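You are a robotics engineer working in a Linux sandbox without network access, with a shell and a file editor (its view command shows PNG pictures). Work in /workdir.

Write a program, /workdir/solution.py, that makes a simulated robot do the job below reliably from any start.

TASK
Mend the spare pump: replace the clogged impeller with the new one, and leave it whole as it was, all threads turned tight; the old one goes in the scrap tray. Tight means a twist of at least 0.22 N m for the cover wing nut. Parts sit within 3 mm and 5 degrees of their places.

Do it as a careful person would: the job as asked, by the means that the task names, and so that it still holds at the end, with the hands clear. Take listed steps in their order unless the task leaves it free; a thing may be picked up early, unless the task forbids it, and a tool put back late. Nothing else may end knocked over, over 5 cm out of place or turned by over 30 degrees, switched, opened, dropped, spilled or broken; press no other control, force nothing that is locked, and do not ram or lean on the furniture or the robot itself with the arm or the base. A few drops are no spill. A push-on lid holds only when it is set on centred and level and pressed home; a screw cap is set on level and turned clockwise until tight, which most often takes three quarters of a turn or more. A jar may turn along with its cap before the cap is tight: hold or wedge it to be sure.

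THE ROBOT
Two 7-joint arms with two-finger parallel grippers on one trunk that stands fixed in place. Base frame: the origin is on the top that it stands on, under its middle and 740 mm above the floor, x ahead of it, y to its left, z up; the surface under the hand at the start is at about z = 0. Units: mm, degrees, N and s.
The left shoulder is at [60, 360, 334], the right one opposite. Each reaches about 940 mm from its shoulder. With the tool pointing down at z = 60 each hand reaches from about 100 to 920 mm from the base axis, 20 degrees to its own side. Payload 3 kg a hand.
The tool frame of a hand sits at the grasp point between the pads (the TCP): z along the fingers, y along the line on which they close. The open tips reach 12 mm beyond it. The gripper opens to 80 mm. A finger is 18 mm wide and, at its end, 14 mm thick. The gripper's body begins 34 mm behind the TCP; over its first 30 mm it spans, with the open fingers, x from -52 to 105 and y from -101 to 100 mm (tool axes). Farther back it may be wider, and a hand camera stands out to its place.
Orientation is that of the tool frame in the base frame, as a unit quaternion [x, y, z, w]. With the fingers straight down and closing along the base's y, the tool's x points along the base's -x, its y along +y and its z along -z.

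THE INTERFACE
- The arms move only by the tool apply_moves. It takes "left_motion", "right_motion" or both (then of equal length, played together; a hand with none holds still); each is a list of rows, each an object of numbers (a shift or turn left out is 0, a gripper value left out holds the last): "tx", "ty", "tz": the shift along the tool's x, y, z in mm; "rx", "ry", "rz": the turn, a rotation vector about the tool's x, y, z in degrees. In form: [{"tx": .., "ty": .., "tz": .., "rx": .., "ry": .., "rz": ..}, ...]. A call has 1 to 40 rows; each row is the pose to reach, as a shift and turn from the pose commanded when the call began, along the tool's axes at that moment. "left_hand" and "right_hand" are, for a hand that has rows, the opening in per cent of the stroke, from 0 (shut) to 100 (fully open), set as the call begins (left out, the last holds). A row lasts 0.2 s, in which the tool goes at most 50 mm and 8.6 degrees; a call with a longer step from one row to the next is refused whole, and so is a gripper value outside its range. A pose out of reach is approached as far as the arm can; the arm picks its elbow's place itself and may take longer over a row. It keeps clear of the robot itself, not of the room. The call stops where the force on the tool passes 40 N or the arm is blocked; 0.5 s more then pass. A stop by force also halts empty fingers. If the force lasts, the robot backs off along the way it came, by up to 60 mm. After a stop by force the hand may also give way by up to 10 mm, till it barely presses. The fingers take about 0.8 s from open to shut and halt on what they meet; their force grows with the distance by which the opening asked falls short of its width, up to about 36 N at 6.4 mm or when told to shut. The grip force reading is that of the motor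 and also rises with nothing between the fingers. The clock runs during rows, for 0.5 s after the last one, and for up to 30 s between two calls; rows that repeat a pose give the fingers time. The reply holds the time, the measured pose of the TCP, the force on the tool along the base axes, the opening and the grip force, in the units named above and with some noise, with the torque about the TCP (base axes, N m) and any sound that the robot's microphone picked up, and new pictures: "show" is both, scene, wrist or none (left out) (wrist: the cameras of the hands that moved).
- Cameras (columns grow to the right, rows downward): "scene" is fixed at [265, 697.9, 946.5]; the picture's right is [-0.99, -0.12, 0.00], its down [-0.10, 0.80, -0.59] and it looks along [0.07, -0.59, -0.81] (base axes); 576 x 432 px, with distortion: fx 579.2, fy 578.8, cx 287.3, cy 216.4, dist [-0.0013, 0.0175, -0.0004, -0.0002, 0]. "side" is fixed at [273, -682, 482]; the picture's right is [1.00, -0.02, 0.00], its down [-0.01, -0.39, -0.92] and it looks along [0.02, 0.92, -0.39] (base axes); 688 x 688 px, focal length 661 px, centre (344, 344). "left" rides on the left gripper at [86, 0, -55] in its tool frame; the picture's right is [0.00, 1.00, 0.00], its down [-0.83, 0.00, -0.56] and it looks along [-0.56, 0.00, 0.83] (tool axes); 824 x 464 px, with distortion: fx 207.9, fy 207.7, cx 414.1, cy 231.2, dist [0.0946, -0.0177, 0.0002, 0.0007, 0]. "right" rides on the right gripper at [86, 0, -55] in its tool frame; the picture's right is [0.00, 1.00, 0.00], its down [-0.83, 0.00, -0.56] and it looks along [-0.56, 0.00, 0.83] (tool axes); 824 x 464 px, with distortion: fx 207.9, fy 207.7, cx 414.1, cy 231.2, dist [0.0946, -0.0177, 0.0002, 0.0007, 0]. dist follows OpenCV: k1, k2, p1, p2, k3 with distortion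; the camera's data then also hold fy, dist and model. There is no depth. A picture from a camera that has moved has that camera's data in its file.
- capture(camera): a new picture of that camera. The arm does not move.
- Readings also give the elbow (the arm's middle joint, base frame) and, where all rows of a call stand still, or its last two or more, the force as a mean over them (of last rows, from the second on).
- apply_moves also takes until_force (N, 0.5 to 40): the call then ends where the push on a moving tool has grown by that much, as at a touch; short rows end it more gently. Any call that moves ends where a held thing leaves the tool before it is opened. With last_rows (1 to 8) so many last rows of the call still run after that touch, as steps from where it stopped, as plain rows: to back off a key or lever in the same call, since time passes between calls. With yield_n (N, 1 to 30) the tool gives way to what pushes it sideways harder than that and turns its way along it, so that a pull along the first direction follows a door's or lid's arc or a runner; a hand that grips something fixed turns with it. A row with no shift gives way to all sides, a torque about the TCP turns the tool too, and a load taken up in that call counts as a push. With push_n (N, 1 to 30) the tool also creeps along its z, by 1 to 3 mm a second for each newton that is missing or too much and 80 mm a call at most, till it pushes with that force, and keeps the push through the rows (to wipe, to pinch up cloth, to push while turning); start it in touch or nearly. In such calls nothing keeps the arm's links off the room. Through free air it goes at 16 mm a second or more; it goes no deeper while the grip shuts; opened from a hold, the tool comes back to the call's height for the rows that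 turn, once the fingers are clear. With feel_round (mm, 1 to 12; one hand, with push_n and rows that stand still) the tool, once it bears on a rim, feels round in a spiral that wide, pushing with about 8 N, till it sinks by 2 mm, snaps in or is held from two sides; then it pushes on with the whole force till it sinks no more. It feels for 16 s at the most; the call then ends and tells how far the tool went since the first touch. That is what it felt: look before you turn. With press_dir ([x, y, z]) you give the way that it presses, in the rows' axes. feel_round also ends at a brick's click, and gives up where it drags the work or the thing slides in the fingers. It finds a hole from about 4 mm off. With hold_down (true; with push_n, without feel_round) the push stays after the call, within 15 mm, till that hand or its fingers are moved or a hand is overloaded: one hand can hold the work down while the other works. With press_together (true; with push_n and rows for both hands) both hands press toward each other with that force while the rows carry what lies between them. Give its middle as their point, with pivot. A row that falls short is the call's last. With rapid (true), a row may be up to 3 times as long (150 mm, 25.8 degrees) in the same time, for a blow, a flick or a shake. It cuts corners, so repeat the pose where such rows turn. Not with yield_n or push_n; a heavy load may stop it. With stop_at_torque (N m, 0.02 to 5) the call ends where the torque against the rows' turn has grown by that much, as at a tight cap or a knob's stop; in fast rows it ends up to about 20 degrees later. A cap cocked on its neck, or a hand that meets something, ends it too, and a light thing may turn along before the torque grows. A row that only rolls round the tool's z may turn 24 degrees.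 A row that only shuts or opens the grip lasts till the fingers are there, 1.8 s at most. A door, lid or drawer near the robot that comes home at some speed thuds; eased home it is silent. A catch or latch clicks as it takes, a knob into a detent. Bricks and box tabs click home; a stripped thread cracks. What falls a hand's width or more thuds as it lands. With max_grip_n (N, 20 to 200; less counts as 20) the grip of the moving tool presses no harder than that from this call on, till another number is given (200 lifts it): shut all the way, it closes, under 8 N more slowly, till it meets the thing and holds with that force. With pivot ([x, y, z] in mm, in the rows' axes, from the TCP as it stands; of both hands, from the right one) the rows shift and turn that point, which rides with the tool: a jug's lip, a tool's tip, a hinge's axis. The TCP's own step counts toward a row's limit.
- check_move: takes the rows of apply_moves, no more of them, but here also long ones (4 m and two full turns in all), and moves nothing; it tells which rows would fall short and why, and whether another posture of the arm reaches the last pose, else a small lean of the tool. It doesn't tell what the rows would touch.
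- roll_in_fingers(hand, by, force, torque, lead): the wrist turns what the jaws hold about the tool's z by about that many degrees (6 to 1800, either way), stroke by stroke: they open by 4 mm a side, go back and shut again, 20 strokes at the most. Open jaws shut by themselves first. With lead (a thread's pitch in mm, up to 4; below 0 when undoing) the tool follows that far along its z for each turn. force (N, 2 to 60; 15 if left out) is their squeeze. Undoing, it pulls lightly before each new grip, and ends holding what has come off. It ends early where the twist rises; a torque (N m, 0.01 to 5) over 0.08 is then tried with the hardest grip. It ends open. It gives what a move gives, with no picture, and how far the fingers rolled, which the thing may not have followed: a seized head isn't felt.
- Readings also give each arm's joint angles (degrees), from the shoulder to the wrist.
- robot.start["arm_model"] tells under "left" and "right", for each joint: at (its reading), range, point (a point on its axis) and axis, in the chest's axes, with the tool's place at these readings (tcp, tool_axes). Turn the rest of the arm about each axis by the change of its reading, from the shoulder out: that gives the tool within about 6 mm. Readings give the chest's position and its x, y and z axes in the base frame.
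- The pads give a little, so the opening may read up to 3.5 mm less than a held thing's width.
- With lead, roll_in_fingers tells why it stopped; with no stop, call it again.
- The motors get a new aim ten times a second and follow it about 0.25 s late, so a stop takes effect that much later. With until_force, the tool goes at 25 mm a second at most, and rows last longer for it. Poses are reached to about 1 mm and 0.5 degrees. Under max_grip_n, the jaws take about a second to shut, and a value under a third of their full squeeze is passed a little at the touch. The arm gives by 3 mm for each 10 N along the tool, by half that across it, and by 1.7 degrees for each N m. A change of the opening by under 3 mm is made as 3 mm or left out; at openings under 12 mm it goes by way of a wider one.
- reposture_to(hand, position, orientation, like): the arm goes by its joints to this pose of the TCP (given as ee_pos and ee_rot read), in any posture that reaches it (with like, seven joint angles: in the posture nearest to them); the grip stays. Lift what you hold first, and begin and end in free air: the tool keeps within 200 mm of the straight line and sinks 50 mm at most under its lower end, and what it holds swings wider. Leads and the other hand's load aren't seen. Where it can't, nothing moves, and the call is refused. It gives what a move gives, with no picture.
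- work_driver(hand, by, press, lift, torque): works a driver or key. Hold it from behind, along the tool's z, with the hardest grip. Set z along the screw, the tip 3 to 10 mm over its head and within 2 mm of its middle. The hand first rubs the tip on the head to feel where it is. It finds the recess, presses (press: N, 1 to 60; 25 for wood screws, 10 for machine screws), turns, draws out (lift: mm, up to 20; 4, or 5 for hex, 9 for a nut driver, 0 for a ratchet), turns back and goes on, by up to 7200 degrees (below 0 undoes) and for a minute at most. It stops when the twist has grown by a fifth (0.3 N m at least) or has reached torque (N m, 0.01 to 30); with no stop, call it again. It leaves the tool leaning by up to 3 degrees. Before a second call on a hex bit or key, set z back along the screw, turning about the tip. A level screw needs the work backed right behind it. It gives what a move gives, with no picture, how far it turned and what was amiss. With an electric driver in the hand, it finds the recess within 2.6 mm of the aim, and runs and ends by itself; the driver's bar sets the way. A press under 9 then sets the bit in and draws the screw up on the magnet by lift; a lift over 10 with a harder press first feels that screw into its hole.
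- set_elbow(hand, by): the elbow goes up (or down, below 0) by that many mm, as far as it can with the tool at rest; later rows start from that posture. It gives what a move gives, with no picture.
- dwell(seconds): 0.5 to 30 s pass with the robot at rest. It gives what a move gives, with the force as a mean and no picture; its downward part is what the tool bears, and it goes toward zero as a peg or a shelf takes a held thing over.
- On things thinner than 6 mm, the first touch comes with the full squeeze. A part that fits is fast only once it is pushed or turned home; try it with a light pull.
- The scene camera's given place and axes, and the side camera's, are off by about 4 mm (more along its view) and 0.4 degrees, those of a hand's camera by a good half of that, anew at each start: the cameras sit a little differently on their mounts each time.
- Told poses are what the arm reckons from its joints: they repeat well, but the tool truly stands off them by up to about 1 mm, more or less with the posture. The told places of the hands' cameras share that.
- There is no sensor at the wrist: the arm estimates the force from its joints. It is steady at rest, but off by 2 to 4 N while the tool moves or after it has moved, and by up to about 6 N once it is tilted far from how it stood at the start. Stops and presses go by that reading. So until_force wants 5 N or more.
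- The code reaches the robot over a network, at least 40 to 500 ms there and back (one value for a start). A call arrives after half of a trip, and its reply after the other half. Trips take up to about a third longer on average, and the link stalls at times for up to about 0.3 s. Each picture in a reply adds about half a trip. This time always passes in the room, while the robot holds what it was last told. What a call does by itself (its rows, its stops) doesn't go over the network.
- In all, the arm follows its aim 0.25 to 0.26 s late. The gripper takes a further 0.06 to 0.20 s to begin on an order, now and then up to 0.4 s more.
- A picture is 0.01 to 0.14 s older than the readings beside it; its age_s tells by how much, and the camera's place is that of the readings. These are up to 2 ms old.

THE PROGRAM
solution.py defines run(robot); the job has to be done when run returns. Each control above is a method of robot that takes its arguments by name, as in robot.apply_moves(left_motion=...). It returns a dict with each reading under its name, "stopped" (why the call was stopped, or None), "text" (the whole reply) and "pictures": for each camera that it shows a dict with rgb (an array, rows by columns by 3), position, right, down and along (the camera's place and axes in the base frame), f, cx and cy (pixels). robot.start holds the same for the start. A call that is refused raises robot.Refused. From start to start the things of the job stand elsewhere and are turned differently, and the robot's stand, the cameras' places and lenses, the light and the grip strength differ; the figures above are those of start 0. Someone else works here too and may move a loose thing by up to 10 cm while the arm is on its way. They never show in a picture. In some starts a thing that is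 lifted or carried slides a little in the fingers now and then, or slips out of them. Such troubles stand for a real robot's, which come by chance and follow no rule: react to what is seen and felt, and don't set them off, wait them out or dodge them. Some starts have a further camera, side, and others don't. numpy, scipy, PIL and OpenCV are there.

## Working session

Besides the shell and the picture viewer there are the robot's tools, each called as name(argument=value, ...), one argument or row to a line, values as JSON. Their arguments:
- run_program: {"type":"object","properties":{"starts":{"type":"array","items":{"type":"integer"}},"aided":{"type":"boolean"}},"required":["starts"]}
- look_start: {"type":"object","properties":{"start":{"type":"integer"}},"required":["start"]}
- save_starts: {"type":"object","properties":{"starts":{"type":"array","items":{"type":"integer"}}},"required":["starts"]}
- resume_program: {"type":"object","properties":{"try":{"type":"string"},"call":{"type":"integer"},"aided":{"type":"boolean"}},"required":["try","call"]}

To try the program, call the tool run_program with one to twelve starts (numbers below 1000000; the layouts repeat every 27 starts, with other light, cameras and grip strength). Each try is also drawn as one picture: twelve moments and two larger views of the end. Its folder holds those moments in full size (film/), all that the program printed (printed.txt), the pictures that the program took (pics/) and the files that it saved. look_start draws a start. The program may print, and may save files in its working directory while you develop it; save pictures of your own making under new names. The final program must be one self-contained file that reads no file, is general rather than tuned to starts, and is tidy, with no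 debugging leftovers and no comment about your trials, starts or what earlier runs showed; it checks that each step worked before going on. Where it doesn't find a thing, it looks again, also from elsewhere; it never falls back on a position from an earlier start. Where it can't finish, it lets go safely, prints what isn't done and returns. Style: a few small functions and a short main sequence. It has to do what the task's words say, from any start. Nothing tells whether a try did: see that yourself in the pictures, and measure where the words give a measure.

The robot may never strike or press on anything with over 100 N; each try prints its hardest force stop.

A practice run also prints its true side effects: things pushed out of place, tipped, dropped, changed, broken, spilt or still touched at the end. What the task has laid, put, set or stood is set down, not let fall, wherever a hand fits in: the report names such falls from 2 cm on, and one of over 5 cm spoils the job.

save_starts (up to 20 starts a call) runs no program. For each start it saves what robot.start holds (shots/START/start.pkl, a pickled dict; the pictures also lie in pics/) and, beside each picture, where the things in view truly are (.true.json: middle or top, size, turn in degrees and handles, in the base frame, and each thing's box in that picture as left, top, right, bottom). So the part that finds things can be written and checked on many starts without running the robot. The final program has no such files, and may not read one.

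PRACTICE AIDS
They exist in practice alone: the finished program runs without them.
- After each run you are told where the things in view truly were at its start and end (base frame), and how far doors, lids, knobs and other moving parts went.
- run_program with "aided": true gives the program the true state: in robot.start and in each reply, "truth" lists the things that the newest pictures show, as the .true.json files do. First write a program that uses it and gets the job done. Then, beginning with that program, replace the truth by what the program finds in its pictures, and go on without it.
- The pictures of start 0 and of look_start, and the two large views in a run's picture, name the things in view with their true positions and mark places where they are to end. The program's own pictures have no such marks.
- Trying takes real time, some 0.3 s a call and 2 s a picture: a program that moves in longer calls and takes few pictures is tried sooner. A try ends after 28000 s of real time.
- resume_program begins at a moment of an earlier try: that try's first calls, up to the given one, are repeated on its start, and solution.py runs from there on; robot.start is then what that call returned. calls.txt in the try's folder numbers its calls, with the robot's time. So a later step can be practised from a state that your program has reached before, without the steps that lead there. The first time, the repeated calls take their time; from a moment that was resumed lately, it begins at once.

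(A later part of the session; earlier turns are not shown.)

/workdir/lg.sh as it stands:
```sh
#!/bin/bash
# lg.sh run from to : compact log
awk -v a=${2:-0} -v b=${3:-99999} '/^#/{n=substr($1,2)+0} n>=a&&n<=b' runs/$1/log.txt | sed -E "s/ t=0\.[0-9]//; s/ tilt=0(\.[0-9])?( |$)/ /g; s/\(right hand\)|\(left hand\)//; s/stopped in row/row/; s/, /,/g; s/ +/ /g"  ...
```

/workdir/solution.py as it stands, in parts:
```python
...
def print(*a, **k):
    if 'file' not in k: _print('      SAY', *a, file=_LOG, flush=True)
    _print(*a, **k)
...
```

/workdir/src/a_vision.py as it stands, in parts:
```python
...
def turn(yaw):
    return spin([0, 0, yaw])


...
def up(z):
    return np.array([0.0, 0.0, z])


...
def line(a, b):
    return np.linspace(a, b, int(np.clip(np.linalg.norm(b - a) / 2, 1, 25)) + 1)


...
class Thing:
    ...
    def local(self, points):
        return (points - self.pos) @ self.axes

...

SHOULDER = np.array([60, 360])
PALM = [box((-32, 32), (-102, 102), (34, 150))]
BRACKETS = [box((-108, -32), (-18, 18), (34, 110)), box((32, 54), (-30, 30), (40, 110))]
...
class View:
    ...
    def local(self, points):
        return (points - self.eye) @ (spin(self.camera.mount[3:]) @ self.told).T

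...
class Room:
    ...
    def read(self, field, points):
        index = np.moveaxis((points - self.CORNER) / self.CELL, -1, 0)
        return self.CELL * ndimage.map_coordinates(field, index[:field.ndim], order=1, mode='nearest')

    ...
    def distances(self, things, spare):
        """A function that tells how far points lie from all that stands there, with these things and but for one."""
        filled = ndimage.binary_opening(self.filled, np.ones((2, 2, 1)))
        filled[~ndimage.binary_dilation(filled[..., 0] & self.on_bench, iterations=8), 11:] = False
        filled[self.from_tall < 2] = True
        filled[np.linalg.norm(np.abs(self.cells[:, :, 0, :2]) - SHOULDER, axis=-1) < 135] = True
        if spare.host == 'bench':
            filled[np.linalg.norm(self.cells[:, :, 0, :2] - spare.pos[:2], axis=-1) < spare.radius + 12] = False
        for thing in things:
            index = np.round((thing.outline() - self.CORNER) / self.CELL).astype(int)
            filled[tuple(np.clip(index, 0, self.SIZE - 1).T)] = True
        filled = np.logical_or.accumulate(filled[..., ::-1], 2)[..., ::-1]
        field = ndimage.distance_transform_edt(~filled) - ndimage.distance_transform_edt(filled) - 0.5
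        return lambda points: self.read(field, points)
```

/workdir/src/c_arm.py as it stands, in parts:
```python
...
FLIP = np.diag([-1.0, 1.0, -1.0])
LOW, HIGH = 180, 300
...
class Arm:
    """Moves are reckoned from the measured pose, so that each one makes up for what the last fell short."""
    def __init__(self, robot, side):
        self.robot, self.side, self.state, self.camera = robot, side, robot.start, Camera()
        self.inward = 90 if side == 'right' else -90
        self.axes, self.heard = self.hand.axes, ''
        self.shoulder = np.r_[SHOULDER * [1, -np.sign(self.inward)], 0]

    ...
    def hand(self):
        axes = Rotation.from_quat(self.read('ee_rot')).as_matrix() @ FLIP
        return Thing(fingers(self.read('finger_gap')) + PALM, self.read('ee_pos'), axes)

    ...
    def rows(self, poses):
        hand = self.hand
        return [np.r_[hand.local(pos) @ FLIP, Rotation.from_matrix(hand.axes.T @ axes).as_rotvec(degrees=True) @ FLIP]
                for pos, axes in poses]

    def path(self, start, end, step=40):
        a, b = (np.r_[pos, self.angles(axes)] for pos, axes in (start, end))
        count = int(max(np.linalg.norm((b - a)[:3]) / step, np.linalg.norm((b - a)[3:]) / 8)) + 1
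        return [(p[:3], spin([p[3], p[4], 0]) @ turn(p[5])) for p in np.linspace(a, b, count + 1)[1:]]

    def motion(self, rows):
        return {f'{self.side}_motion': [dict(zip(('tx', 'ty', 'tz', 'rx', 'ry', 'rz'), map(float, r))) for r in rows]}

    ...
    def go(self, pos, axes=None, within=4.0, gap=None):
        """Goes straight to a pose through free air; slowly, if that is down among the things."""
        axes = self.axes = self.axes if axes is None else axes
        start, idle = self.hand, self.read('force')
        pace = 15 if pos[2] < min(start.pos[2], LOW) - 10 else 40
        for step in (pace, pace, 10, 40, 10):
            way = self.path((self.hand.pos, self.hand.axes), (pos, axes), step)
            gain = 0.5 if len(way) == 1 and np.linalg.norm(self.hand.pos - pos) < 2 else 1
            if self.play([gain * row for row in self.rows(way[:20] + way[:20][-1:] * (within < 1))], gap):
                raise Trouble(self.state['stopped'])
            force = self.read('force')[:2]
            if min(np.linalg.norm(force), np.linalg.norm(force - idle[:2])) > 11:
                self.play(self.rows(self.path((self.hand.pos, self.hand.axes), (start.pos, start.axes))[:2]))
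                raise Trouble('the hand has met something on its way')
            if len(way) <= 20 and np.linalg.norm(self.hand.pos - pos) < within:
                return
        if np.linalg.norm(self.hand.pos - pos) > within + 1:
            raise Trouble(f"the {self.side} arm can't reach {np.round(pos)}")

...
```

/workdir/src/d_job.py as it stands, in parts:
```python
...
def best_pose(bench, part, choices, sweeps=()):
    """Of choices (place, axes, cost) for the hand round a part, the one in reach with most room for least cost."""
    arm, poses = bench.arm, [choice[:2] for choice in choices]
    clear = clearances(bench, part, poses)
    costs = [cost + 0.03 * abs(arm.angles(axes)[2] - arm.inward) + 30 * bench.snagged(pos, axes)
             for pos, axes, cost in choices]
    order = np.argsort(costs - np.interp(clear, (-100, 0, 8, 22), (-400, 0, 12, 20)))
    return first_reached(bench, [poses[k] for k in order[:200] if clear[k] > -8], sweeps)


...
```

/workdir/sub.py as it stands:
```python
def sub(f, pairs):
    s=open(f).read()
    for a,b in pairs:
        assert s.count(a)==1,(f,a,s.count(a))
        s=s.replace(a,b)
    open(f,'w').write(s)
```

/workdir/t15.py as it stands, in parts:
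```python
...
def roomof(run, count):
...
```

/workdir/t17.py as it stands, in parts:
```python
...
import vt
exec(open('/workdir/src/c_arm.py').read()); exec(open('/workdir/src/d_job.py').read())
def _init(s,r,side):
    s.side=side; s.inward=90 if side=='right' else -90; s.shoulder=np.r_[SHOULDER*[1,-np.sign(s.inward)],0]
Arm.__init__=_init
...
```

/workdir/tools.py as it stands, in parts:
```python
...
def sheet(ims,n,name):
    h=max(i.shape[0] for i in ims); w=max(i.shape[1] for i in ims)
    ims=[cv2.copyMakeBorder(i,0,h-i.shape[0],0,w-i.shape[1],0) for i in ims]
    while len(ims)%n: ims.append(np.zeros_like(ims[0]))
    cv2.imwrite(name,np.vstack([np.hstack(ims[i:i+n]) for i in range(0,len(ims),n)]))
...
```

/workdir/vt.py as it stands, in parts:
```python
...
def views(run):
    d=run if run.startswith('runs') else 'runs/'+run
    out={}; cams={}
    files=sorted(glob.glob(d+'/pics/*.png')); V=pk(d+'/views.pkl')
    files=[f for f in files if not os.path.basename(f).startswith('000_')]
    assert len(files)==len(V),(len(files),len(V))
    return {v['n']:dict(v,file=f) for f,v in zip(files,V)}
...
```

run_program(
  starts=[120,121,122,123,124,125,126,127,128,129,130,131],
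  aided=true,
)

```text
start 120: the program ran to its end; ended at 389 s after 452 calls; force stops 0; side effects: none; picture: runs/029_start120/film.png
truly, at the start (base frame, mm): new impeller middle [86.0, 186.0, 15.0], turned 5.0 degrees; pump cover middle [245.0, 200.0, 106.0], turned -90.0 degrees; shaft cap middle [245.0, 200.0, 105.0], turned -90.0 degrees; cover wing nut middle [245.0, 268.0, 105.0], turned -90.0 degrees; cover wing nut middle [245.0, 132.0, 105.0], turned -90.0 degrees; scrap top [263.0, 6.0, 4.0], turned -66.0 degrees; pump leaflet middle [576.0, 268.0, 133.0], turned -86.0 degrees; spare pump body middle [258.0, 200.0, 53.0], turned -90.0 degrees
truly, at the end (base frame, mm): new impeller middle [86.0, 186.0, 15.0], turned 5.0 degrees; pump cover middle [520.0, -200.0, 26.0], turned -90.0 degrees; shaft cap middle [420.0, -60.0, 8.0], turned -90.0 degrees; cover wing nut middle [380.0, -119.0, 11.0], turned 91.0 degrees; cover wing nut middle [460.0, -120.0, 11.0], turned -89.0 degrees; clogged impeller middle [264.0, 7.0, 19.0], turned -90.0 degrees; scrap top [263.0, 6.0, 4.0], turned -66.0 degrees; spare pump body middle [258.0, 200.0, 53.0], turned -90.0 degrees; scrap tray middle [263.0, 6.0, 14.0], turned -66.0 degrees; pump leaflet middle [576.0, 268.0, 133.0], turned -86.0 degrees; grease tub middle [30.0, -120.0, 35.0], turned -86.0 degrees
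Trouble: the right arm can't get at the place
Trouble: the right arm can't get at the place
Trouble: the right arm can't get at the place
Trouble: the right arm can't get at the place
Trouble: the right arm can't get at the place
Trouble: the right arm can't get at the place
Trouble: the right arm can't get at the place
Trouble: the right arm can't get at the place
Not done: mount new impeller
Not done: press on shaft cap
Not done: mount cover
Not done: screw on wing nut
Not done: screw on wing nut
Not done: tighten wing nut
Not done: tighten wing nut

start 121: the program ran to its end; ended at 840 s after 1031 calls; force stops 0; side effects: none; picture: runs/029_start121/film.png
truly, at the start (base frame, mm): new impeller middle [98.0, 98.0, 15.0], turned 10.0 degrees; pump cover middle [295.0, 200.0, 106.0], turned -90.0 degrees; shaft cap middle [295.0, 200.0, 105.0], turned -90.0 degrees; cover wing nut middle [295.0, 268.0, 105.0], turned -90.0 degrees; cover wing nut middle [295.0, 132.0, 105.0], turned -90.0 degrees; scrap top [332.0, 1.0, 4.0], turned -109.0 degrees; pump leaflet middle [609.0, 200.0, 133.0], turned -89.0 degrees; scrap tray middle [332.0, 1.0, 14.0], turned -109.0 degrees; spare pump body middle [308.0, 200.0, 53.0], turned -90.0 degrees
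truly, at the end (base frame, mm): new impeller middle [295.0, 200.0, 81.0], turned -30.0 degrees; pump cover middle [295.0, 200.0, 106.0], turned -90.0 degrees; shaft cap middle [295.0, 200.0, 105.0], turned -120.0 degrees; cover wing nut middle [295.0, 268.0, 105.0], turned 134.0 degrees; cover wing nut middle [295.0, 132.0, 105.0], turned 121.0 degrees; clogged impeller middle [333.0, 1.0, 19.0], turned -90.0 degrees; scrap top [332.0, 1.0, 4.0], turned -109.0 degrees; spare pump body middle [308.0, 200.0, 53.0], turned -90.0 degrees; scrap tray middle [332.0, 1.0, 14.0], turned -109.0 degrees; pump leaflet middle [609.0, 200.0, 133.0], turned -89.0 degrees; penlight middle [240.0, -160.0, 11.0], turned 1.0 degrees; grease tub middle [80.0, -120.0, 35.0], turned -86.0 degrees
Trouble: a part slipped out of the fingers
Trouble: a wing nut isn't tight yet

start 122: the program ran to its end; ended at 699 s after 805 calls; force stops 0; side effects: none; picture: runs/029_start122/film.png
truly, at the start (base frame, mm): new impeller middle [144.0, -96.0, 15.0], turned 146.0 degrees; pump cover middle [195.0, 150.0, 106.0], turned -90.0 degrees; shaft cap middle [195.0, 150.0, 105.0], turned -90.0 degrees; cover wing nut middle [195.0, 218.0, 105.0], turned -90.0 degrees; cover wing nut middle [195.0, 82.0, 105.0], turned -90.0 degrees; scrap top [278.0, -72.0, 4.0], turned -98.0 degrees; pump leaflet middle [521.0, 201.0, 133.0], turned -99.0 degrees; scrap tray middle [278.0, -72.0, 14.0], turned -98.0 degrees
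truly, at the end (base frame, mm): new impeller middle [195.0, 151.0, 81.0], turned 30.0 degrees; pump cover middle [195.0, 150.0, 106.0], turned -90.0 degrees; shaft cap middle [195.0, 150.0, 105.0], turned -75.0 degrees; cover wing nut middle [400.0, -260.0, 11.0], turned -119.0 degrees; cover wing nut middle [500.0, -201.0, 11.0], turned -89.0 degrees; clogged impeller middle [278.0, -71.0, 19.0], turned -105.0 degrees; scrap top [278.0, -72.0, 4.0], turned -98.0 degrees; scrap tray middle [278.0, -72.0, 14.0], turned -98.0 degrees; penlight middle [140.0, -210.0, 11.0], turned 1.0 degrees
Trouble: the wing nut has slid in the fingers
Trouble: the right arm can't get at the place
Trouble: the right arm can't get at the place
Trouble: the right arm can't get at the place
Trouble: the right arm can't get at the place
Trouble: the right arm can't get at the place
Trouble: the right arm can't get at the place
Trouble: the right arm can't get at the place
Not done: screw on wing nut
Not done: screw on wing nut
Not done: tighten wing nut
Not done: tighten wing nut

start 123: the program ran to its end; ended at 952 s after 932 calls; force stops 0; side effects: none; picture: runs/029_start123/film.png
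truly, at the start (base frame, mm): new impeller middle [116.0, 108.0, 15.0], turned 43.0 degrees; pump cover middle [295.0, 200.0, 106.0], turned -90.0 degrees; cover wing nut middle [295.0, 268.0, 105.0], turned -90.0 degrees; cover wing nut middle [295.0, 132.0, 105.0], turned -90.0 degrees; scrap top [421.0, -31.0, 4.0], turned -98.0 degrees; pump leaflet middle [614.0, 195.0, 133.0], turned -93.0 degrees; scrap tray middle [421.0, -31.0, 14.0], turned -98.0 degrees; spare pump body middle [308.0, 200.0, 53.0], turned -90.0 degrees
truly, at the end (base frame, mm): new impeller middle [295.0, 200.0, 81.0], turned -90.0 degrees; pump cover middle [295.0, 200.0, 106.0], turned -90.0 degrees; shaft cap middle [295.0, 200.0, 105.0], turned -94.0 degrees; cover wing nut middle [295.0, 268.0, 105.0], turned -32.0 degrees; cover wing nut middle [295.0, 132.0, 105.0], turned -46.0 degrees; clogged impeller middle [408.0, -51.0, 19.0], turned -120.0 degrees; scrap top [421.0, -31.0, 4.0], turned -98.0 degrees; spare pump body middle [308.0, 200.0, 53.0], turned -90.0 degrees; scrap tray middle [421.0, -31.0, 14.0], turned -98.0 degrees; pump leaflet middle [614.0, 195.0, 133.0], turned -93.0 degrees; penlight middle [240.0, -160.0, 11.0], turned 1.0 degrees; grease tub middle [80.0, -120.0, 35.0], turned -86.0 degrees
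Trouble: the new impeller is not where it was

start 124: the program ran to its end; ended at 462 s after 519 calls; force stops 0; side effects: none; picture: runs/029_start124/film.png
truly, at the start (base frame, mm): new impeller middle [99.0, -2.0, 15.0], turned -4.0 degrees; pump cover middle [295.0, 200.0, 106.0], turned -90.0 degrees; shaft cap middle [295.0, 200.0, 105.0], turned -90.0 degrees; cover wing nut middle [295.0, 268.0, 105.0], turned -90.0 degrees; cover wing nut middle [295.0, 132.0, 105.0], turned -90.0 degrees; scrap top [410.0, -9.0, 4.0], turned -41.0 degrees; spare pump body middle [308.0, 200.0, 53.0], turned -90.0 degrees; pump leaflet middle [667.0, 192.0, 133.0], turned -85.0 degrees; scrap tray middle [410.0, -9.0, 14.0], turned -41.0 degrees
truly, at the end (base frame, mm): new impeller middle [99.0, -2.0, 15.0], turned -4.0 degrees; pump cover middle [520.0, -181.0, 26.0], turned -90.0 degrees; shaft cap middle [360.0, -120.0, 8.0], turned -121.0 degrees; cover wing nut middle [260.0, -20.0, 11.0], turned 38.0 degrees; cover wing nut middle [419.0, -180.0, 11.0], turned -89.0 degrees; clogged impeller middle [410.0, -9.0, 19.0], turned -85.0 degrees; scrap top [410.0, -9.0, 4.0], turned -41.0 degrees; grease tub middle [80.0, -120.0, 35.0], turned -86.0 degrees; penlight middle [240.0, -160.0, 11.0], turned 1.0 degrees; spare pump body middle [308.0, 200.0, 53.0], turned -90.0 degrees; scrap tray middle [410.0, -9.0, 14.0], turned -41.0 degrees
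Trouble: the right arm can't get at the place
Trouble: the right arm can't get at the place
Trouble: the right arm can't get at the place
Trouble: the right arm can't get at the place
Trouble: the right arm can't get at the place
Trouble: the right arm can't get at the place
Trouble: the right arm can't get at the place
Trouble: the right arm can't get at the place
Not done: mount new impeller
Not done: press on shaft cap
Not done: mount cover
Not done: screw on wing nut
Not done: screw on wing nut
Not done: tighten wing nut
Not done: tighten wing nut

start 125: the program ran to its end; ended at 973 s after 962 calls; force stops 0; side effects: none; picture: runs/029_start125/film.png
truly, at the start (base frame, mm): new impeller middle [141.0, -20.0, 15.0], turned 98.0 degrees; pump cover middle [295.0, 150.0, 106.0], turned -90.0 degrees; shaft cap middle [295.0, 150.0, 105.0], turned -90.0 degrees; cover wing nut middle [295.0, 218.0, 105.0], turned -90.0 degrees; cover wing nut middle [295.0, 82.0, 105.0], turned -90.0 degrees; scrap top [353.0, -82.0, 4.0], turned -86.0 degrees; scrap tray middle [353.0, -82.0, 14.0], turned -86.0 degrees; pump leaflet middle [658.0, 193.0, 133.0], turned -94.0 degrees; spare pump body middle [308.0, 150.0, 53.0], turned -90.0 degrees
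truly, at the end (base frame, mm): new impeller middle [294.0, 149.0, 81.0], turned -31.0 degrees; pump cover middle [295.0, 150.0, 106.0], turned -90.0 degrees; shaft cap middle [294.0, 149.0, 105.0], turned -90.0 degrees; cover wing nut middle [294.0, 217.0, 105.0], turned -48.0 degrees; cover wing nut middle [294.0, 81.0, 105.0], turned -57.0 degrees; clogged impeller middle [353.0, -81.0, 19.0], turned -120.0 degrees; scrap top [353.0, -82.0, 4.0], turned -86.0 degrees; spare pump body middle [308.0, 149.0, 53.0], turned -90.0 degrees; scrap tray middle [353.0, -82.0, 14.0], turned -86.0 degrees; penlight middle [240.0, -210.0, 11.0], turned 1.0 degrees; grease tub middle [80.0, -170.0, 35.0], turned -86.0 degrees; pump leaflet middle [658.0, 193.0, 133.0], turned -94.0 degrees

start 126: the program ran to its end; ended at 485 s after 520 calls; force stops 0; side effects: none; picture: runs/029_start126/film.png
truly, at the start (base frame, mm): new impeller middle [85.0, 133.0, 15.0], turned 31.0 degrees; pump cover middle [245.0, 150.0, 106.0], turned -90.0 degrees; shaft cap middle [245.0, 150.0, 105.0], turned -90.0 degrees; cover wing nut middle [245.0, 218.0, 105.0], turned -90.0 degrees; cover wing nut middle [245.0, 82.0, 105.0], turned -90.0 degrees; scrap top [347.0, -90.0, 4.0], turned -84.0 degrees; pump leaflet middle [544.0, 104.0, 133.0], turned -92.0 degrees; scrap tray middle [347.0, -90.0, 14.0], turned -84.0 degrees
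truly, at the end (base frame, mm): new impeller middle [85.0, 133.0, 15.0], turned 31.0 degrees; pump cover middle [560.0, -261.0, 26.0], turned -90.0 degrees; shaft cap middle [380.0, -240.0, 8.0], turned -60.0 degrees; cover wing nut middle [200.0, -21.0, 11.0], turned 120.0 degrees; cover wing nut middle [440.0, -260.0, 11.0], turned -90.0 degrees; clogged impeller middle [349.0, -90.0, 19.0], turned -135.0 degrees; scrap top [347.0, -90.0, 4.0], turned -84.0 degrees; spare pump body middle [258.0, 150.0, 53.0], turned -90.0 degrees; scrap tray middle [347.0, -90.0, 14.0], turned -84.0 degrees; pump leaflet middle [544.0, 104.0, 133.0], turned -92.0 degrees; grease tub middle [30.0, -170.0, 35.0], turned -86.0 degrees; penlight middle [190.0, -210.0, 11.0], turned 1.0 degrees
Trouble: the right arm can't get at the place
Trouble: the right arm can't get at the place
Trouble: the right arm can't get at the place
Trouble: the right arm can't get at the place
Trouble: the right arm can't get at the place
Trouble: the right arm can't get at the place
Trouble: the right arm can't get at the place
Trouble: the right arm can't get at the place
Not done: mount new impeller
Not done: press on shaft cap
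Not done: mount cover
Not done: screw on wing nut
Not done: screw on wing nut
Not done: tighten wing nut
Not done: tighten wing nut

start 127: the program ran to its end; ended at 825 s after 910 calls; force stops 0; side effects: none; picture: runs/029_start127/film.png
truly, at the start (base frame, mm): new impeller middle [134.0, 89.0, 15.0], turned -1.0 degrees; pump cover middle [295.0, 200.0, 106.0], turned -90.0 degrees; shaft cap middle [295.0, 200.0, 105.0], turned -90.0 degrees; cover wing nut middle [295.0, 268.0, 105.0], turned -90.0 degrees; cover wing nut middle [295.0, 132.0, 105.0], turned -90.0 degrees; scrap top [267.0, -25.0, 4.0], turned -72.0 degrees; pump leaflet middle [538.0, 298.0, 133.0], turned -85.0 degrees
truly, at the end (base frame, mm): new impeller middle [295.0, 200.0, 81.0], turned -30.0 degrees; pump cover middle [295.0, 201.0, 106.0], turned -90.0 degrees; shaft cap middle [295.0, 200.0, 105.0], turned -91.0 degrees; cover wing nut middle [295.0, 268.0, 105.0], turned 134.0 degrees; cover wing nut middle [295.0, 132.0, 105.0], turned -47.0 degrees; clogged impeller middle [267.0, -23.0, 19.0], turned -91.0 degrees; scrap top [267.0, -25.0, 4.0], turned -72.0 degrees; spare pump body middle [308.0, 200.0, 53.0], turned -90.0 degrees; scrap tray middle [267.0, -25.0, 14.0], turned -72.0 degrees; pump leaflet middle [538.0, 298.0, 133.0], turned -85.0 degrees; penlight middle [240.0, -160.0, 11.0], turned 1.0 degrees; grease tub middle [80.0, -120.0, 35.0], turned -86.0 degrees
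Trouble: the shaft cap is not where it was

start 128: the program ran to its end; ended at 865 s after 868 calls; force stops 0; side effects: none; picture: runs/029_start128/film.png
truly, at the start (base frame, mm): new impeller middle [283.0, 391.0, 15.0], turned 68.0 degrees; pump cover middle [295.0, 200.0, 106.0], turned -90.0 degrees; shaft cap middle [295.0, 200.0, 105.0], turned -90.0 degrees; cover wing nut middle [295.0, 268.0, 105.0], turned -90.0 degrees; cover wing nut middle [295.0, 132.0, 105.0], turned -90.0 degrees; scrap top [263.0, -27.0, 4.0], turned -76.0 degrees; pump leaflet middle [588.0, 293.0, 133.0], turned -86.0 degrees
truly, at the end (base frame, mm): new impeller middle [296.0, 201.0, 81.0], turned 31.0 degrees; pump cover middle [296.0, 201.0, 106.0], turned -91.0 degrees; shaft cap middle [295.0, 200.0, 105.0], turned -90.0 degrees; cover wing nut middle [296.0, 268.0, 105.0], turned -48.0 degrees; cover wing nut middle [295.0, 132.0, 105.0], turned -50.0 degrees; clogged impeller middle [265.0, -26.0, 19.0], turned -102.0 degrees; scrap top [263.0, -27.0, 4.0], turned -76.0 degrees; spare pump body middle [309.0, 200.0, 53.0], turned -90.0 degrees; scrap tray middle [263.0, -27.0, 14.0], turned -76.0 degrees; pump leaflet middle [588.0, 293.0, 133.0], turned -86.0 degrees; penlight middle [240.0, -160.0, 11.0], turned 1.0 degrees; grease tub middle [80.0, -120.0, 35.0], turned -86.0 degrees

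start 129: the program ran to its end; ended at 1061 s after 950 calls; force stops 0; side effects: none; picture: runs/029_start129/film.png
truly, at the start (base frame, mm): new impeller middle [101.0, 132.0, 15.0], turned -164.0 degrees; pump cover middle [245.0, 200.0, 106.0], turned -90.0 degrees; shaft cap middle [245.0, 200.0, 105.0], turned -90.0 degrees; cover wing nut middle [245.0, 268.0, 105.0], turned -90.0 degrees; cover wing nut middle [245.0, 132.0, 105.0], turned -90.0 degrees; scrap top [322.0, -37.0, 4.0], turned -92.0 degrees; pump leaflet middle [598.0, 201.0, 133.0], turned -104.0 degrees; scrap tray middle [322.0, -37.0, 14.0], turned -92.0 degrees; spare pump body middle [258.0, 200.0, 53.0], turned -90.0 degrees
truly, at the end (base frame, mm): new impeller middle [245.0, 200.0, 81.0], turned 30.0 degrees; pump cover middle [245.0, 200.0, 106.0], turned -90.0 degrees; shaft cap middle [245.0, 200.0, 105.0], turned -90.0 degrees; cover wing nut middle [245.0, 268.0, 105.0], turned 42.0 degrees; cover wing nut middle [245.0, 132.0, 105.0], turned -36.0 degrees; clogged impeller middle [322.0, -37.0, 19.0], turned -120.0 degrees; scrap top [322.0, -37.0, 4.0], turned -92.0 degrees; spare pump body middle [258.0, 200.0, 53.0], turned -90.0 degrees; scrap tray middle [322.0, -37.0, 14.0], turned -92.0 degrees; pump leaflet middle [598.0, 201.0, 133.0], turned -104.0 degrees; penlight middle [190.0, -160.0, 11.0], turned 1.0 degrees; grease tub middle [30.0, -120.0, 35.0], turned -86.0 degrees
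Trouble: the wing nut has slid in the fingers
Trouble: the wing nut is not where it was

start 130: the program ran to its end; ended at 941 s after 968 calls; force stops 0; side effects: none; picture: runs/029_start130/film.png
truly, at the start (base frame, mm): new impeller middle [119.0, -12.0, 15.0], turned 7.0 degrees; pump cover middle [245.0, 150.0, 106.0], turned -90.0 degrees; shaft cap middle [245.0, 150.0, 105.0], turned -90.0 degrees; cover wing nut middle [245.0, 218.0, 105.0], turned -90.0 degrees; cover wing nut middle [245.0, 82.0, 105.0], turned -90.0 degrees; scrap top [280.0, -49.0, 4.0], turned -117.0 degrees; pump leaflet middle [521.0, 234.0, 133.0], turned -98.0 degrees; scrap tray middle [280.0, -49.0, 14.0], turned -117.0 degrees; spare pump body middle [258.0, 150.0, 53.0], turned -90.0 degrees
truly, at the end (base frame, mm): new impeller middle [245.0, 150.0, 81.0], turned -90.0 degrees; pump cover middle [246.0, 150.0, 106.0], turned -90.0 degrees; shaft cap middle [245.0, 150.0, 105.0], turned -90.0 degrees; cover wing nut middle [245.0, 218.0, 105.0], turned -66.0 degrees; cover wing nut middle [245.0, 82.0, 105.0], turned -57.0 degrees; clogged impeller middle [281.0, -48.0, 19.0], turned -90.0 degrees; scrap top [280.0, -49.0, 4.0], turned -117.0 degrees; spare pump body middle [258.0, 150.0, 53.0], turned -90.0 degrees; scrap tray middle [280.0, -49.0, 14.0], turned -117.0 degrees; pump leaflet middle [521.0, 234.0, 133.0], turned -98.0 degrees; penlight middle [190.0, -210.0, 11.0], turned 1.0 degrees; grease tub middle [30.0, -170.0, 35.0], turned -86.0 degrees

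start 131: the program ran to its end; ended at 887 s after 872 calls; force stops 0; side effects: none; picture: runs/029_start131/film.png
truly, at the start (base frame, mm): new impeller middle [220.0, -8.0, 15.0], turned 93.0 degrees; pump cover middle [245.0, 150.0, 106.0], turned -90.0 degrees; shaft cap middle [245.0, 150.0, 105.0], turned -90.0 degrees; cover wing nut middle [245.0, 218.0, 105.0], turned -90.0 degrees; cover wing nut middle [245.0, 82.0, 105.0], turned -90.0 degrees; scrap top [382.0, -114.0, 4.0], turned -102.0 degrees; pump leaflet middle [605.0, 57.0, 133.0], turned -82.0 degrees; scrap tray middle [382.0, -114.0, 14.0], turned -102.0 degrees
truly, at the end (base frame, mm): new impeller middle [245.0, 149.0, 81.0], turned 90.0 degrees; pump cover middle [245.0, 150.0, 106.0], turned -91.0 degrees; shaft cap middle [245.0, 150.0, 105.0], turned -95.0 degrees; cover wing nut middle [246.0, 218.0, 105.0], turned 137.0 degrees; cover wing nut middle [245.0, 82.0, 105.0], turned 89.0 degrees; clogged impeller middle [382.0, -113.0, 19.0], turned -150.0 degrees; scrap top [382.0, -114.0, 4.0], turned -102.0 degrees; spare pump body middle [259.0, 149.0, 53.0], turned -90.0 degrees; scrap tray middle [382.0, -114.0, 14.0], turned -102.0 degrees; penlight middle [190.0, -210.0, 11.0], turned 1.0 degrees; pump leaflet middle [605.0, 57.0, 133.0], turned -82.0 degrees; grease tub middle [30.0, -170.0, 35.0], turned -86.0 degrees
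```

```bash
cd /workdir; for s in 120 124 126; do echo == $s; grep -c "   check" runs/029_start$s/log.txt; tail -1 runs/029_start$s/log.txt;  W=150 ./lg.sh 029_start$s 300 9999 | grep -B6 -m1 "SAY Trouble" ; done; W=170 ./lg.sh 029_start122 300 9999 | grep -B12 -A22 -m1 "SAY Trouble" | grep -v "travel>go"; grep -h "POSE new" runs/029_*/log.txt; tail -qn1 runs/029_*/log.txt runs/025_start10?/log.txt | tr '\n' ' '
```

```text
== 120
0
END cpu 20
== 124
0
END cpu 23
== 126
40
END cpu 20
#348 625.0 set_down>look>look p=[420.7,-200.1,58.5] y=90.2 F=[0.6,-0.2,-1.0] Mz=0.04 gap=15.9 
 FIT wing nut q=0.32 POOR n=0 at [ 420.3 -199.9 45. ] yaw=90.0 err=[-0.7 1.1 -0. ] eyaw=-9 
 FIT wing nut q=0.54 POOR n=54 at [ 420.3 -199.9 45. ] yaw=90.0 err=[-0.7 1.1 -0. ] eyaw=-9 
#349 627.5 lay_aside>set_down>go p=[420.2,-199.8,38.6] y=89.8 F=[1.1,0.0,-0.3] Mz=-0.03 gap=15.9 
#350 629.8 lay_aside>set_down>push p=[420.5,-199.8,24.2] y=89.8 F=[-0.9,1.4,0.6] Mz=0.08 gap=15.9 
#351 632.3 lay_aside>set_down>push p=[420.1,-199.7,13.7] y=89.8 F=[0.7,-1.7,0.3] Mz=0.02 gap=15.9 ['row 8 : TOUCH']
#352 633.6 set_down>let_go>grip p=[420.1,-199.7,13.7] y=89.8 F=[0.9,-1.7,0.0] Mz=0.01 gap=47.7 
#353 634.6 set_down>let_go>go p=[420.3,-199.6,48.9] y=89.8 F=[-0.1,-1.4,-2.1] Mz=-0.11 gap=47.7 
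#354 635.5 set_down>look>look p=[420.3,-199.7,48.5] y=89.8 F=[-0.6,-0.6,-2.4] Mz=-0.09 gap=47.7 
 FIT wing nut q=0.78 n=0 at [ 419.3 -199.8 0. ] yaw=96.6 err=[-0.7 1.2 0. ] eyaw=-2 
 SAY Trouble: the wing nut has slid in the fingers
#355 637.2 regroup>go p=[419.7,-199.6,180.8] y=89.8 F=[0.0,-0.9,-3.6] Mz=-0.07 gap=47.7 
#358 639.2 inspect>look>look p=[419.4,-199.7,189.9] y=90.3 F=[0.2,-0.3,0.1] Mz=-0.09 gap=47.7 
 FIT wing nut q=0.86 n=0 at [ 419.4 -199.7 0. ] yaw=98.6 err=[-0.6 1.3 0. ] eyaw=-0 
 POSE wing nut clear=24 yaw=-81 at [ 419.4 -199.7 13.5]
#363 649.5 close_on>look>look p=[418.4,-200.0,40.9] y=-81.2 F=[-1.0,-0.5,-0.8] Mz=0.16 gap=47.7 
 FIT wing nut q=0.95 n=0 at [ 419.9 -200.2 0. ] yaw=99.5 err=[-0.1 0.8 0. ] eyaw=1 
#364 650.7 pick_up>close_on>go p=[419.9,-200.5,39.2] y=-81.2 F=[0.0,1.0,1.0] Mz=0.21 gap=47.7 
#365 652.7 pick_up>close_on>push p=[420.3,-200.0,12.8] y=-81.2 F=[1.0,-0.4,-1.2] Mz=0.04 gap=47.7 
#366 653.6 close_on>look>look p=[420.3,-200.0,12.8] y=-81.2 F=[0.9,-0.5,-1.1] Mz=0.05 gap=47.7 
 FIT wing nut q=0.94 n=0 at [ 420. -199.9 0. ] yaw=98.9 err=[-0. 1.1 0. ] eyaw=-0 
#367 654.9 pick_up>close_on>go p=[420.3,-200.0,12.8] y=-81.2 F=[1.0,-0.5,-1.2] Mz=0.05 gap=47.7 
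#368 656.0 pick_up>close_on>go p=[420.2,-199.8,13.3] y=-81.8 F=[-0.6,1.1,-0.6] Mz=0.02 gap=47.7 
#369 657.4 pick_up>close_on>grip p=[420.2,-199.8,13.3] y=-81.8 F=[-0.5,1.2,-0.7] Mz=0.01 gap=16.3 
 check 5: the arm would meet the robot's body; short by 45.0 mm and 141.0 de
 check 5: the arm would meet the robot's body; short by 40.0 mm and 129.0 de
 check 5: the arm would meet the robot's body; short by 53.0 mm and 155.0 de
 check 4: the arm would meet the robot's body; short by 44.0 mm and 149.0 de
 check 5: the arm would meet the robot's body; short by 50.0 mm and 138.0 de
      POSE new impeller clear=6 yaw=-163 tilt=22 at [100.7  98.4  32.1]
      POSE new impeller clear=23 yaw=150 tilt=22 at [ 581.7 -181.3   32.2]
      POSE new impeller clear=35 yaw=74 tilt=0 at [ 580.5 -180.9   29.5]
      POSE new impeller clear=-5 yaw=-161 tilt=22 at [145.8 -95.   32.1]
      POSE new impeller clear=11 yaw=60 tilt=22 at [ 399.1 -102.7   31.7]
      POSE new impeller clear=27 yaw=59 tilt=0 at [ 400.3 -100.7   29.5]
      POSE new impeller clear=0 yaw=-145 tilt=22 at [117.7 110.1  32.1]
      POSE new impeller clear=6 yaw=170 tilt=12 at [123.8  30.2  31. ]
      POSE new impeller clear=22 yaw=90 tilt=12 at [ 580.4 -220.9   30.8]
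      POSE new impeller clear=46 yaw=134 tilt=0 at [ 580.1 -221.3   29.5]
      POSE new impeller clear=8 yaw=-150 tilt=22 at [142.1 -17.8  32.1]
      POSE new impeller clear=12 yaw=60 tilt=22 at [ 479.2 -102.1   31.8]
      POSE new impeller clear=19 yaw=60 tilt=0 at [ 479.6 -100.6   29.5]
      POSE new impeller clear=7 yaw=-174 tilt=22 at [137.5  88.9  32.1]
      POSE new impeller clear=23 yaw=120 tilt=22 at [581.  -62.3  32.2]
      POSE new impeller clear=46 yaw=44 tilt=0 at [580.1 -60.3  29.5]
      POSE new impeller clear=20 yaw=150 tilt=0 at [283.2 390.   29.5]
      POSE new impeller clear=5 yaw=-112 tilt=0 at [102.1 131.6  29.5]
      POSE new impeller clear=-0 yaw=-151 tilt=22 at [120.5 -10.9  32.1]
      POSE new impeller clear=23 yaw=90 tilt=22 at [ 579.8 -202.4   32. ]
      POSE new impeller clear=35 yaw=60 tilt=0 at [ 580.1 -201.4   29.5]
      POSE new impeller clear=19 yaw=84 tilt=0 at [220.5  -7.2  29.5]
END cpu 20 END cpu 35 END cpu 30 END cpu 42 END cpu 23 END cpu 31 END cpu 20 END cpu 38 END cpu 36 END cpu 38 END cpu 37 END cpu 31 END cpu 24 END cpu 27 END cpu 35 END cpu 31 END cpu 34 END cpu 27 END cpu 31 
```

```bash
cd /workdir; cat > t19.py <<'E'
from t15 import *
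ims=[]
for r in sys.argv[1:]:
    V=views(r); ns=[i for i,(n,v) in enumerate(V.items()) if 'inspect' in v['who'] and v['ee_pos'][0]<230]
    log=open(f'runs/{r}/log.txt').read()
    R,T=roomof(r,999)
    p=np.r_[T['new impeller']['centre'][:2],0]
    f=R.distances([],type('S',(),dict(host='bench',pos=p,radius=36)))
    h=(f(R.cells)<0).sum(2)[:70,50:190]; k=4
    im=cv2.applyColorMap((h*10).astype(np.uint8),cv2.COLORMAP_JET); im[h==0]=255
    im=cv2.resize(im[::-1,::-1],None,fx=k,fy=k,interpolation=cv2.INTER_NEAREST)
    px=lambda c:(int((189.5-(c[1]+660)/6)*k),int((69.5-(c[0]+60)/6)*k))
    cv2.circle(im,px(p),24,(0,200,0)); cv2.circle(im,px(T['grease tub']['centre']),32,(255,0,255))
    for x in (0,100,200): cv2.line(im,px((x,500)),px((x,-400)),(128,128,128))
    for y in (-200,-100,0,100,200): cv2.line(im,px((400,y)),px((-60,y)),(128,128,128))
    ims.append(im)
    v=[v for v in V.values() if 'inspect' in v['who'] and abs(v['ee_pos'][1]-p[1])<15 and v['ee_pos'][0]<230][-1]
    ims.append(cv2.resize(cv2.imread(v['file']),(560,315)))
sheet(ims,2,'v/a.png')
E
python3 t19.py 029_start120 029_start124 029_start126 029_start122
```

```text
(no output)
```

View /workdir/v/a.png

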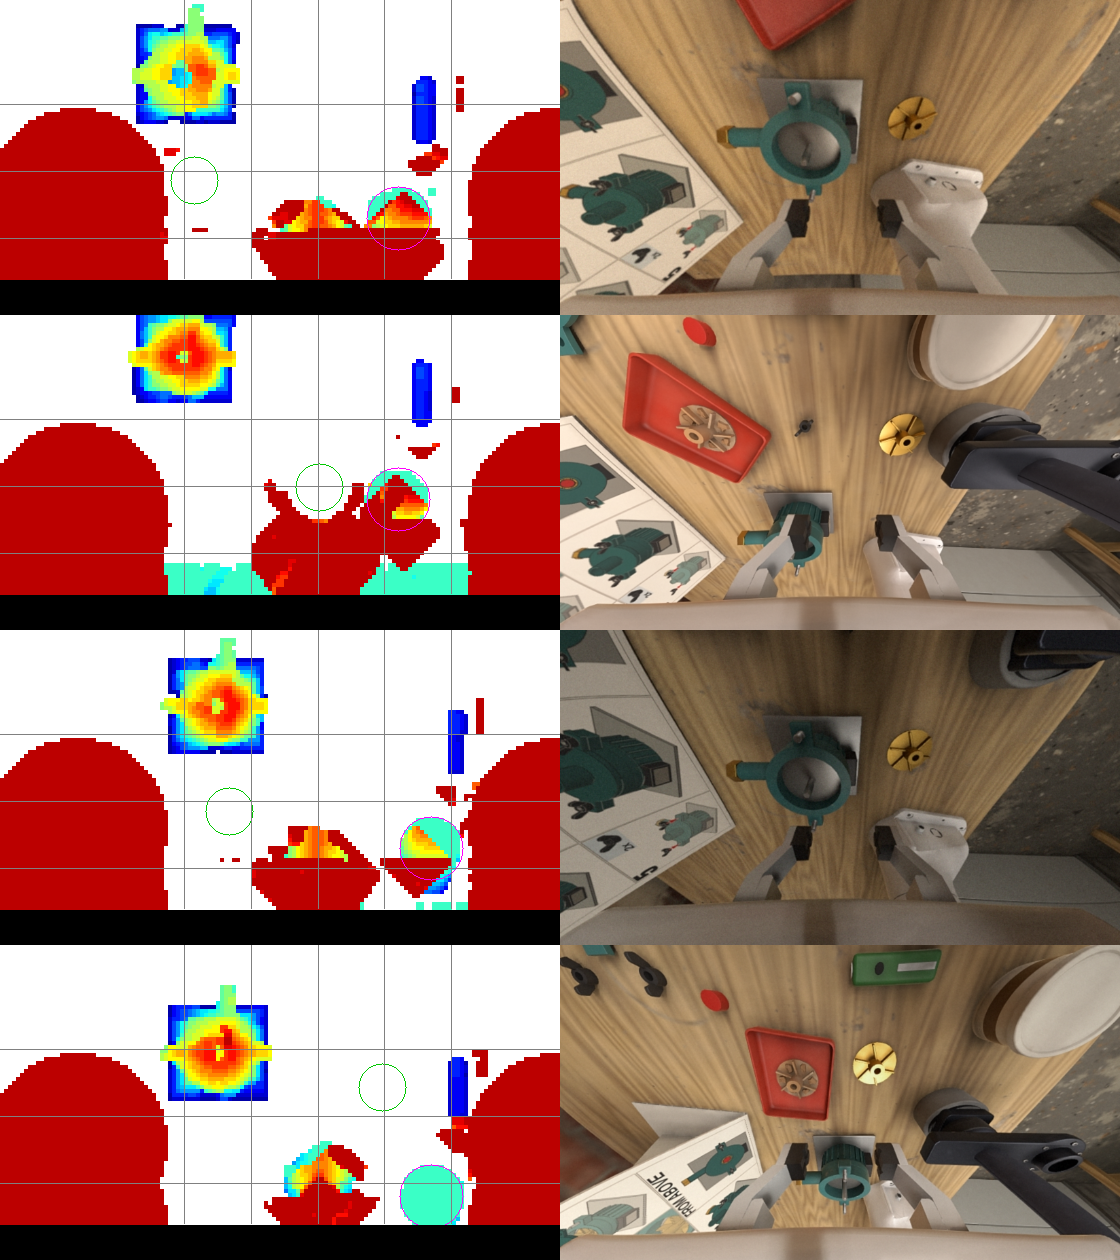

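```bash
cd /workdir; grep -n -E " 65[67]\.[0-9]" runs/029_start122/calls.txt | head; head -3 runs/029_start122/calls.txt; cat src/a_vision.py src/b_parts.py src/c_arm.py > solution.py; cat >> solution.py <<'E'

def run(robot):
    arm = Arm(robot, 'right')
    print(arm.hand.pos, arm.hand.yaw, arm.read('joint angles'))
    place = np.array([195, 218, 114.])
    poses = [(place + up(66), turn(175)), (place, turn(175)), (place, turn(90))]
    here = (arm.hand.pos, arm.hand.axes)
    for k in (6, 2):
        way = [p for a, b in zip((here, *poses), poses) for p in arm.path(a, b, 100)[::-k][::-1]]
        rows = np.array(arm.rows(way))
        print(np.round(rows[:, 5]))
        print(robot.check_move(**arm.motion(rows))['text'][:400])
        rows[:, 5] = np.unwrap(rows[:, 5], period=360); rows[:, 3:5] = 0
        print(robot.check_move(**arm.motion(rows))['text'][:400])
    arm.go(arm.hand.pos + up(170))
    arm.go(*poses[0])
    print(arm.hand.pos, arm.hand.yaw, arm.read('joint angles'), arm.read('elbow'))
E
```

```text
696:696 656.0 s apply_moves
697:697 656.2 s check_move
698:698 657.4 s apply_moves
699:699 657.5 s check_move
700:700 657.6 s check_move
701:701 657.8 s check_move
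702:702 657.9 s check_move
1 1.3 s apply_moves
2 1.4 s check_move
3 2.6 s apply_moves
```

resume_program(
  try="029_start122",
  call=698,
  aided=true,
)

```text
start 122: the program ran to its end; ended at 667 s after 7 calls; force stops 0; side effects: sp nut0 is still touched; picture: runs/030_start122/film.png
truly, at the start (base frame, mm): new impeller middle [144.0, -96.0, 15.0], turned 146.0 degrees; pump cover middle [195.0, 150.0, 106.0], turned -90.0 degrees; shaft cap middle [195.0, 150.0, 105.0], turned -90.0 degrees; cover wing nut middle [195.0, 218.0, 105.0], turned -90.0 degrees; cover wing nut middle [195.0, 82.0, 105.0], turned -90.0 degrees; scrap top [278.0, -72.0, 4.0], turned -98.0 degrees; pump leaflet middle [521.0, 201.0, 133.0], turned -99.0 degrees; scrap tray middle [278.0, -72.0, 14.0], turned -98.0 degrees
truly, at the end (base frame, mm): new impeller middle [195.0, 151.0, 81.0], turned 30.0 degrees; pump cover middle [195.0, 150.0, 106.0], turned -90.0 degrees; shaft cap middle [195.0, 150.0, 105.0], turned -75.0 degrees; cover wing nut middle [195.0, 218.0, 177.0], turned -5.0 degrees; cover wing nut middle [500.0, -201.0, 11.0], turned -89.0 degrees; clogged impeller middle [278.0, -71.0, 19.0], turned -105.0 degrees; scrap top [278.0, -72.0, 4.0], turned -98.0 degrees; spare pump body middle [208.0, 150.0, 53.0], turned -90.0 degrees; pump leaflet middle [521.0, 201.0, 133.0], turned -99.0 degrees; scrap tray middle [278.0, -72.0, 14.0], turned -98.0 degrees
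[ 419.9 -199.9   13.4] -81.81143586564428 [-89.7 -40.1 128.7 145.9  79.5  30.8  50.6]
[ -23.  -70. -117. -163.  150.  103.  103.  142. -172.]
right hand would fall short: row 5, 6, 7, 8, 9 (row 5: the arm would meet the robot's body; short by 41.0 mm and 141.0 degrees; another posture of the arm reaches the last pose)
every row is in reach
[  -8.  -23.  -39.  -54.  -70.  -86. -101. -117. -132. -148. -163. -179.
  165.  150.  134.  119.  103.  103.  111.  126.  142.  157.  173. -172.]
right hand would fall short: row 13, 14, 15, 16, 17, 18, 19, 20, 21, 22, 23, 24 (row 13: the arm would meet the robot's body; short by 14.0 mm and 156.0 degrees; another posture of the arm reaches the last pose)
every row is in reach
[195.4 217.9 179.1] 174.84191779557455 [ -64.6  -24.5  139.7  116.6   21.4   46.4 -112.3] [  28. -167.  596.]
```

```bash
cd /workdir; cat > e4.py <<'E'
from sub import sub
sub('src/c_arm.py', [
("""        hand = self.hand
        return [np.r_[hand.local(pos) @ FLIP, Rotation.from_matrix(hand.axes.T @ axes).as_rotvec(degrees=True) @ FLIP]
                for pos, axes in poses]
""", """        \"\"\"Shifts and turns in the tool's axes that lead through the poses; turns count on past a half circle.\"\"\"
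        hand, rows = self.hand, [np.zeros(6)]
        for pos, axes in poses:
            swing = Rotation.from_matrix(hand.axes.T @ axes).as_rotvec(degrees=True) @ FLIP
            if np.linalg.norm(swing - rows[-1][3:]) > 180:
                swing *= 1 - 360 / np.linalg.norm(swing)
            rows.append(np.r_[hand.local(pos) @ FLIP, swing])
        return rows[1:]
"""),
("""        \"\"\"Goes straight to a pose through free air; slowly, if that is down among the things.\"\"\"
""", """        \"\"\"Goes straight to a pose through free air; down among the things it feels its way.\"\"\"
"""),
("""        pace = 15 if pos[2] < min(start.pos[2], LOW) - 10 else 40
        for step in (pace, pace, 10, 40, 10):
""", """        guard = {'until_force': 12} if pos[2] < min(start.pos[2], LOW) - 10 else {}
        for step in (40, 40, 10, 40, 10):
"""),
("way[:20][-1:] * (within < 1))], gap):", "way[:20][-1:] * (within < 1))], gap, **guard):"),
("self.shoulder = np.r_[SHOULDER * [1, -np.sign(self.inward)], 0]", "self.shoulder = np.array([60, -360 * np.sign(self.inward), 0])"),
])
sub('src/a_vision.py', [
("SHOULDER = np.array([60, 360])\n", ""),
("""        filled[self.from_tall < 2] = True
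        filled[np.linalg.norm(np.abs(self.cells[:, :, 0, :2]) - SHOULDER, axis=-1) < 135] = True
""", """        filled = ndimage.binary_propagation(filled & (self.cells[..., 2] < 75), mask=filled)
        filled[self.from_tall < 2] = True
"""),
])
sub('src/d_job.py', [("[poses[k] for k in order[:200] if clear[k] > -8]", "[poses[k] for k in order[:200]]")])
E
python3 e4.py; sed -i 's/np.r_\[SHOULDER\*\[1,-np.sign(s.inward)\],0\]/np.array([60,-360*np.sign(s.inward),0])/' t17.py; python3 t19.py 029_start120 029_start124 029_start126 029_start130
```

```text
(no output)
```

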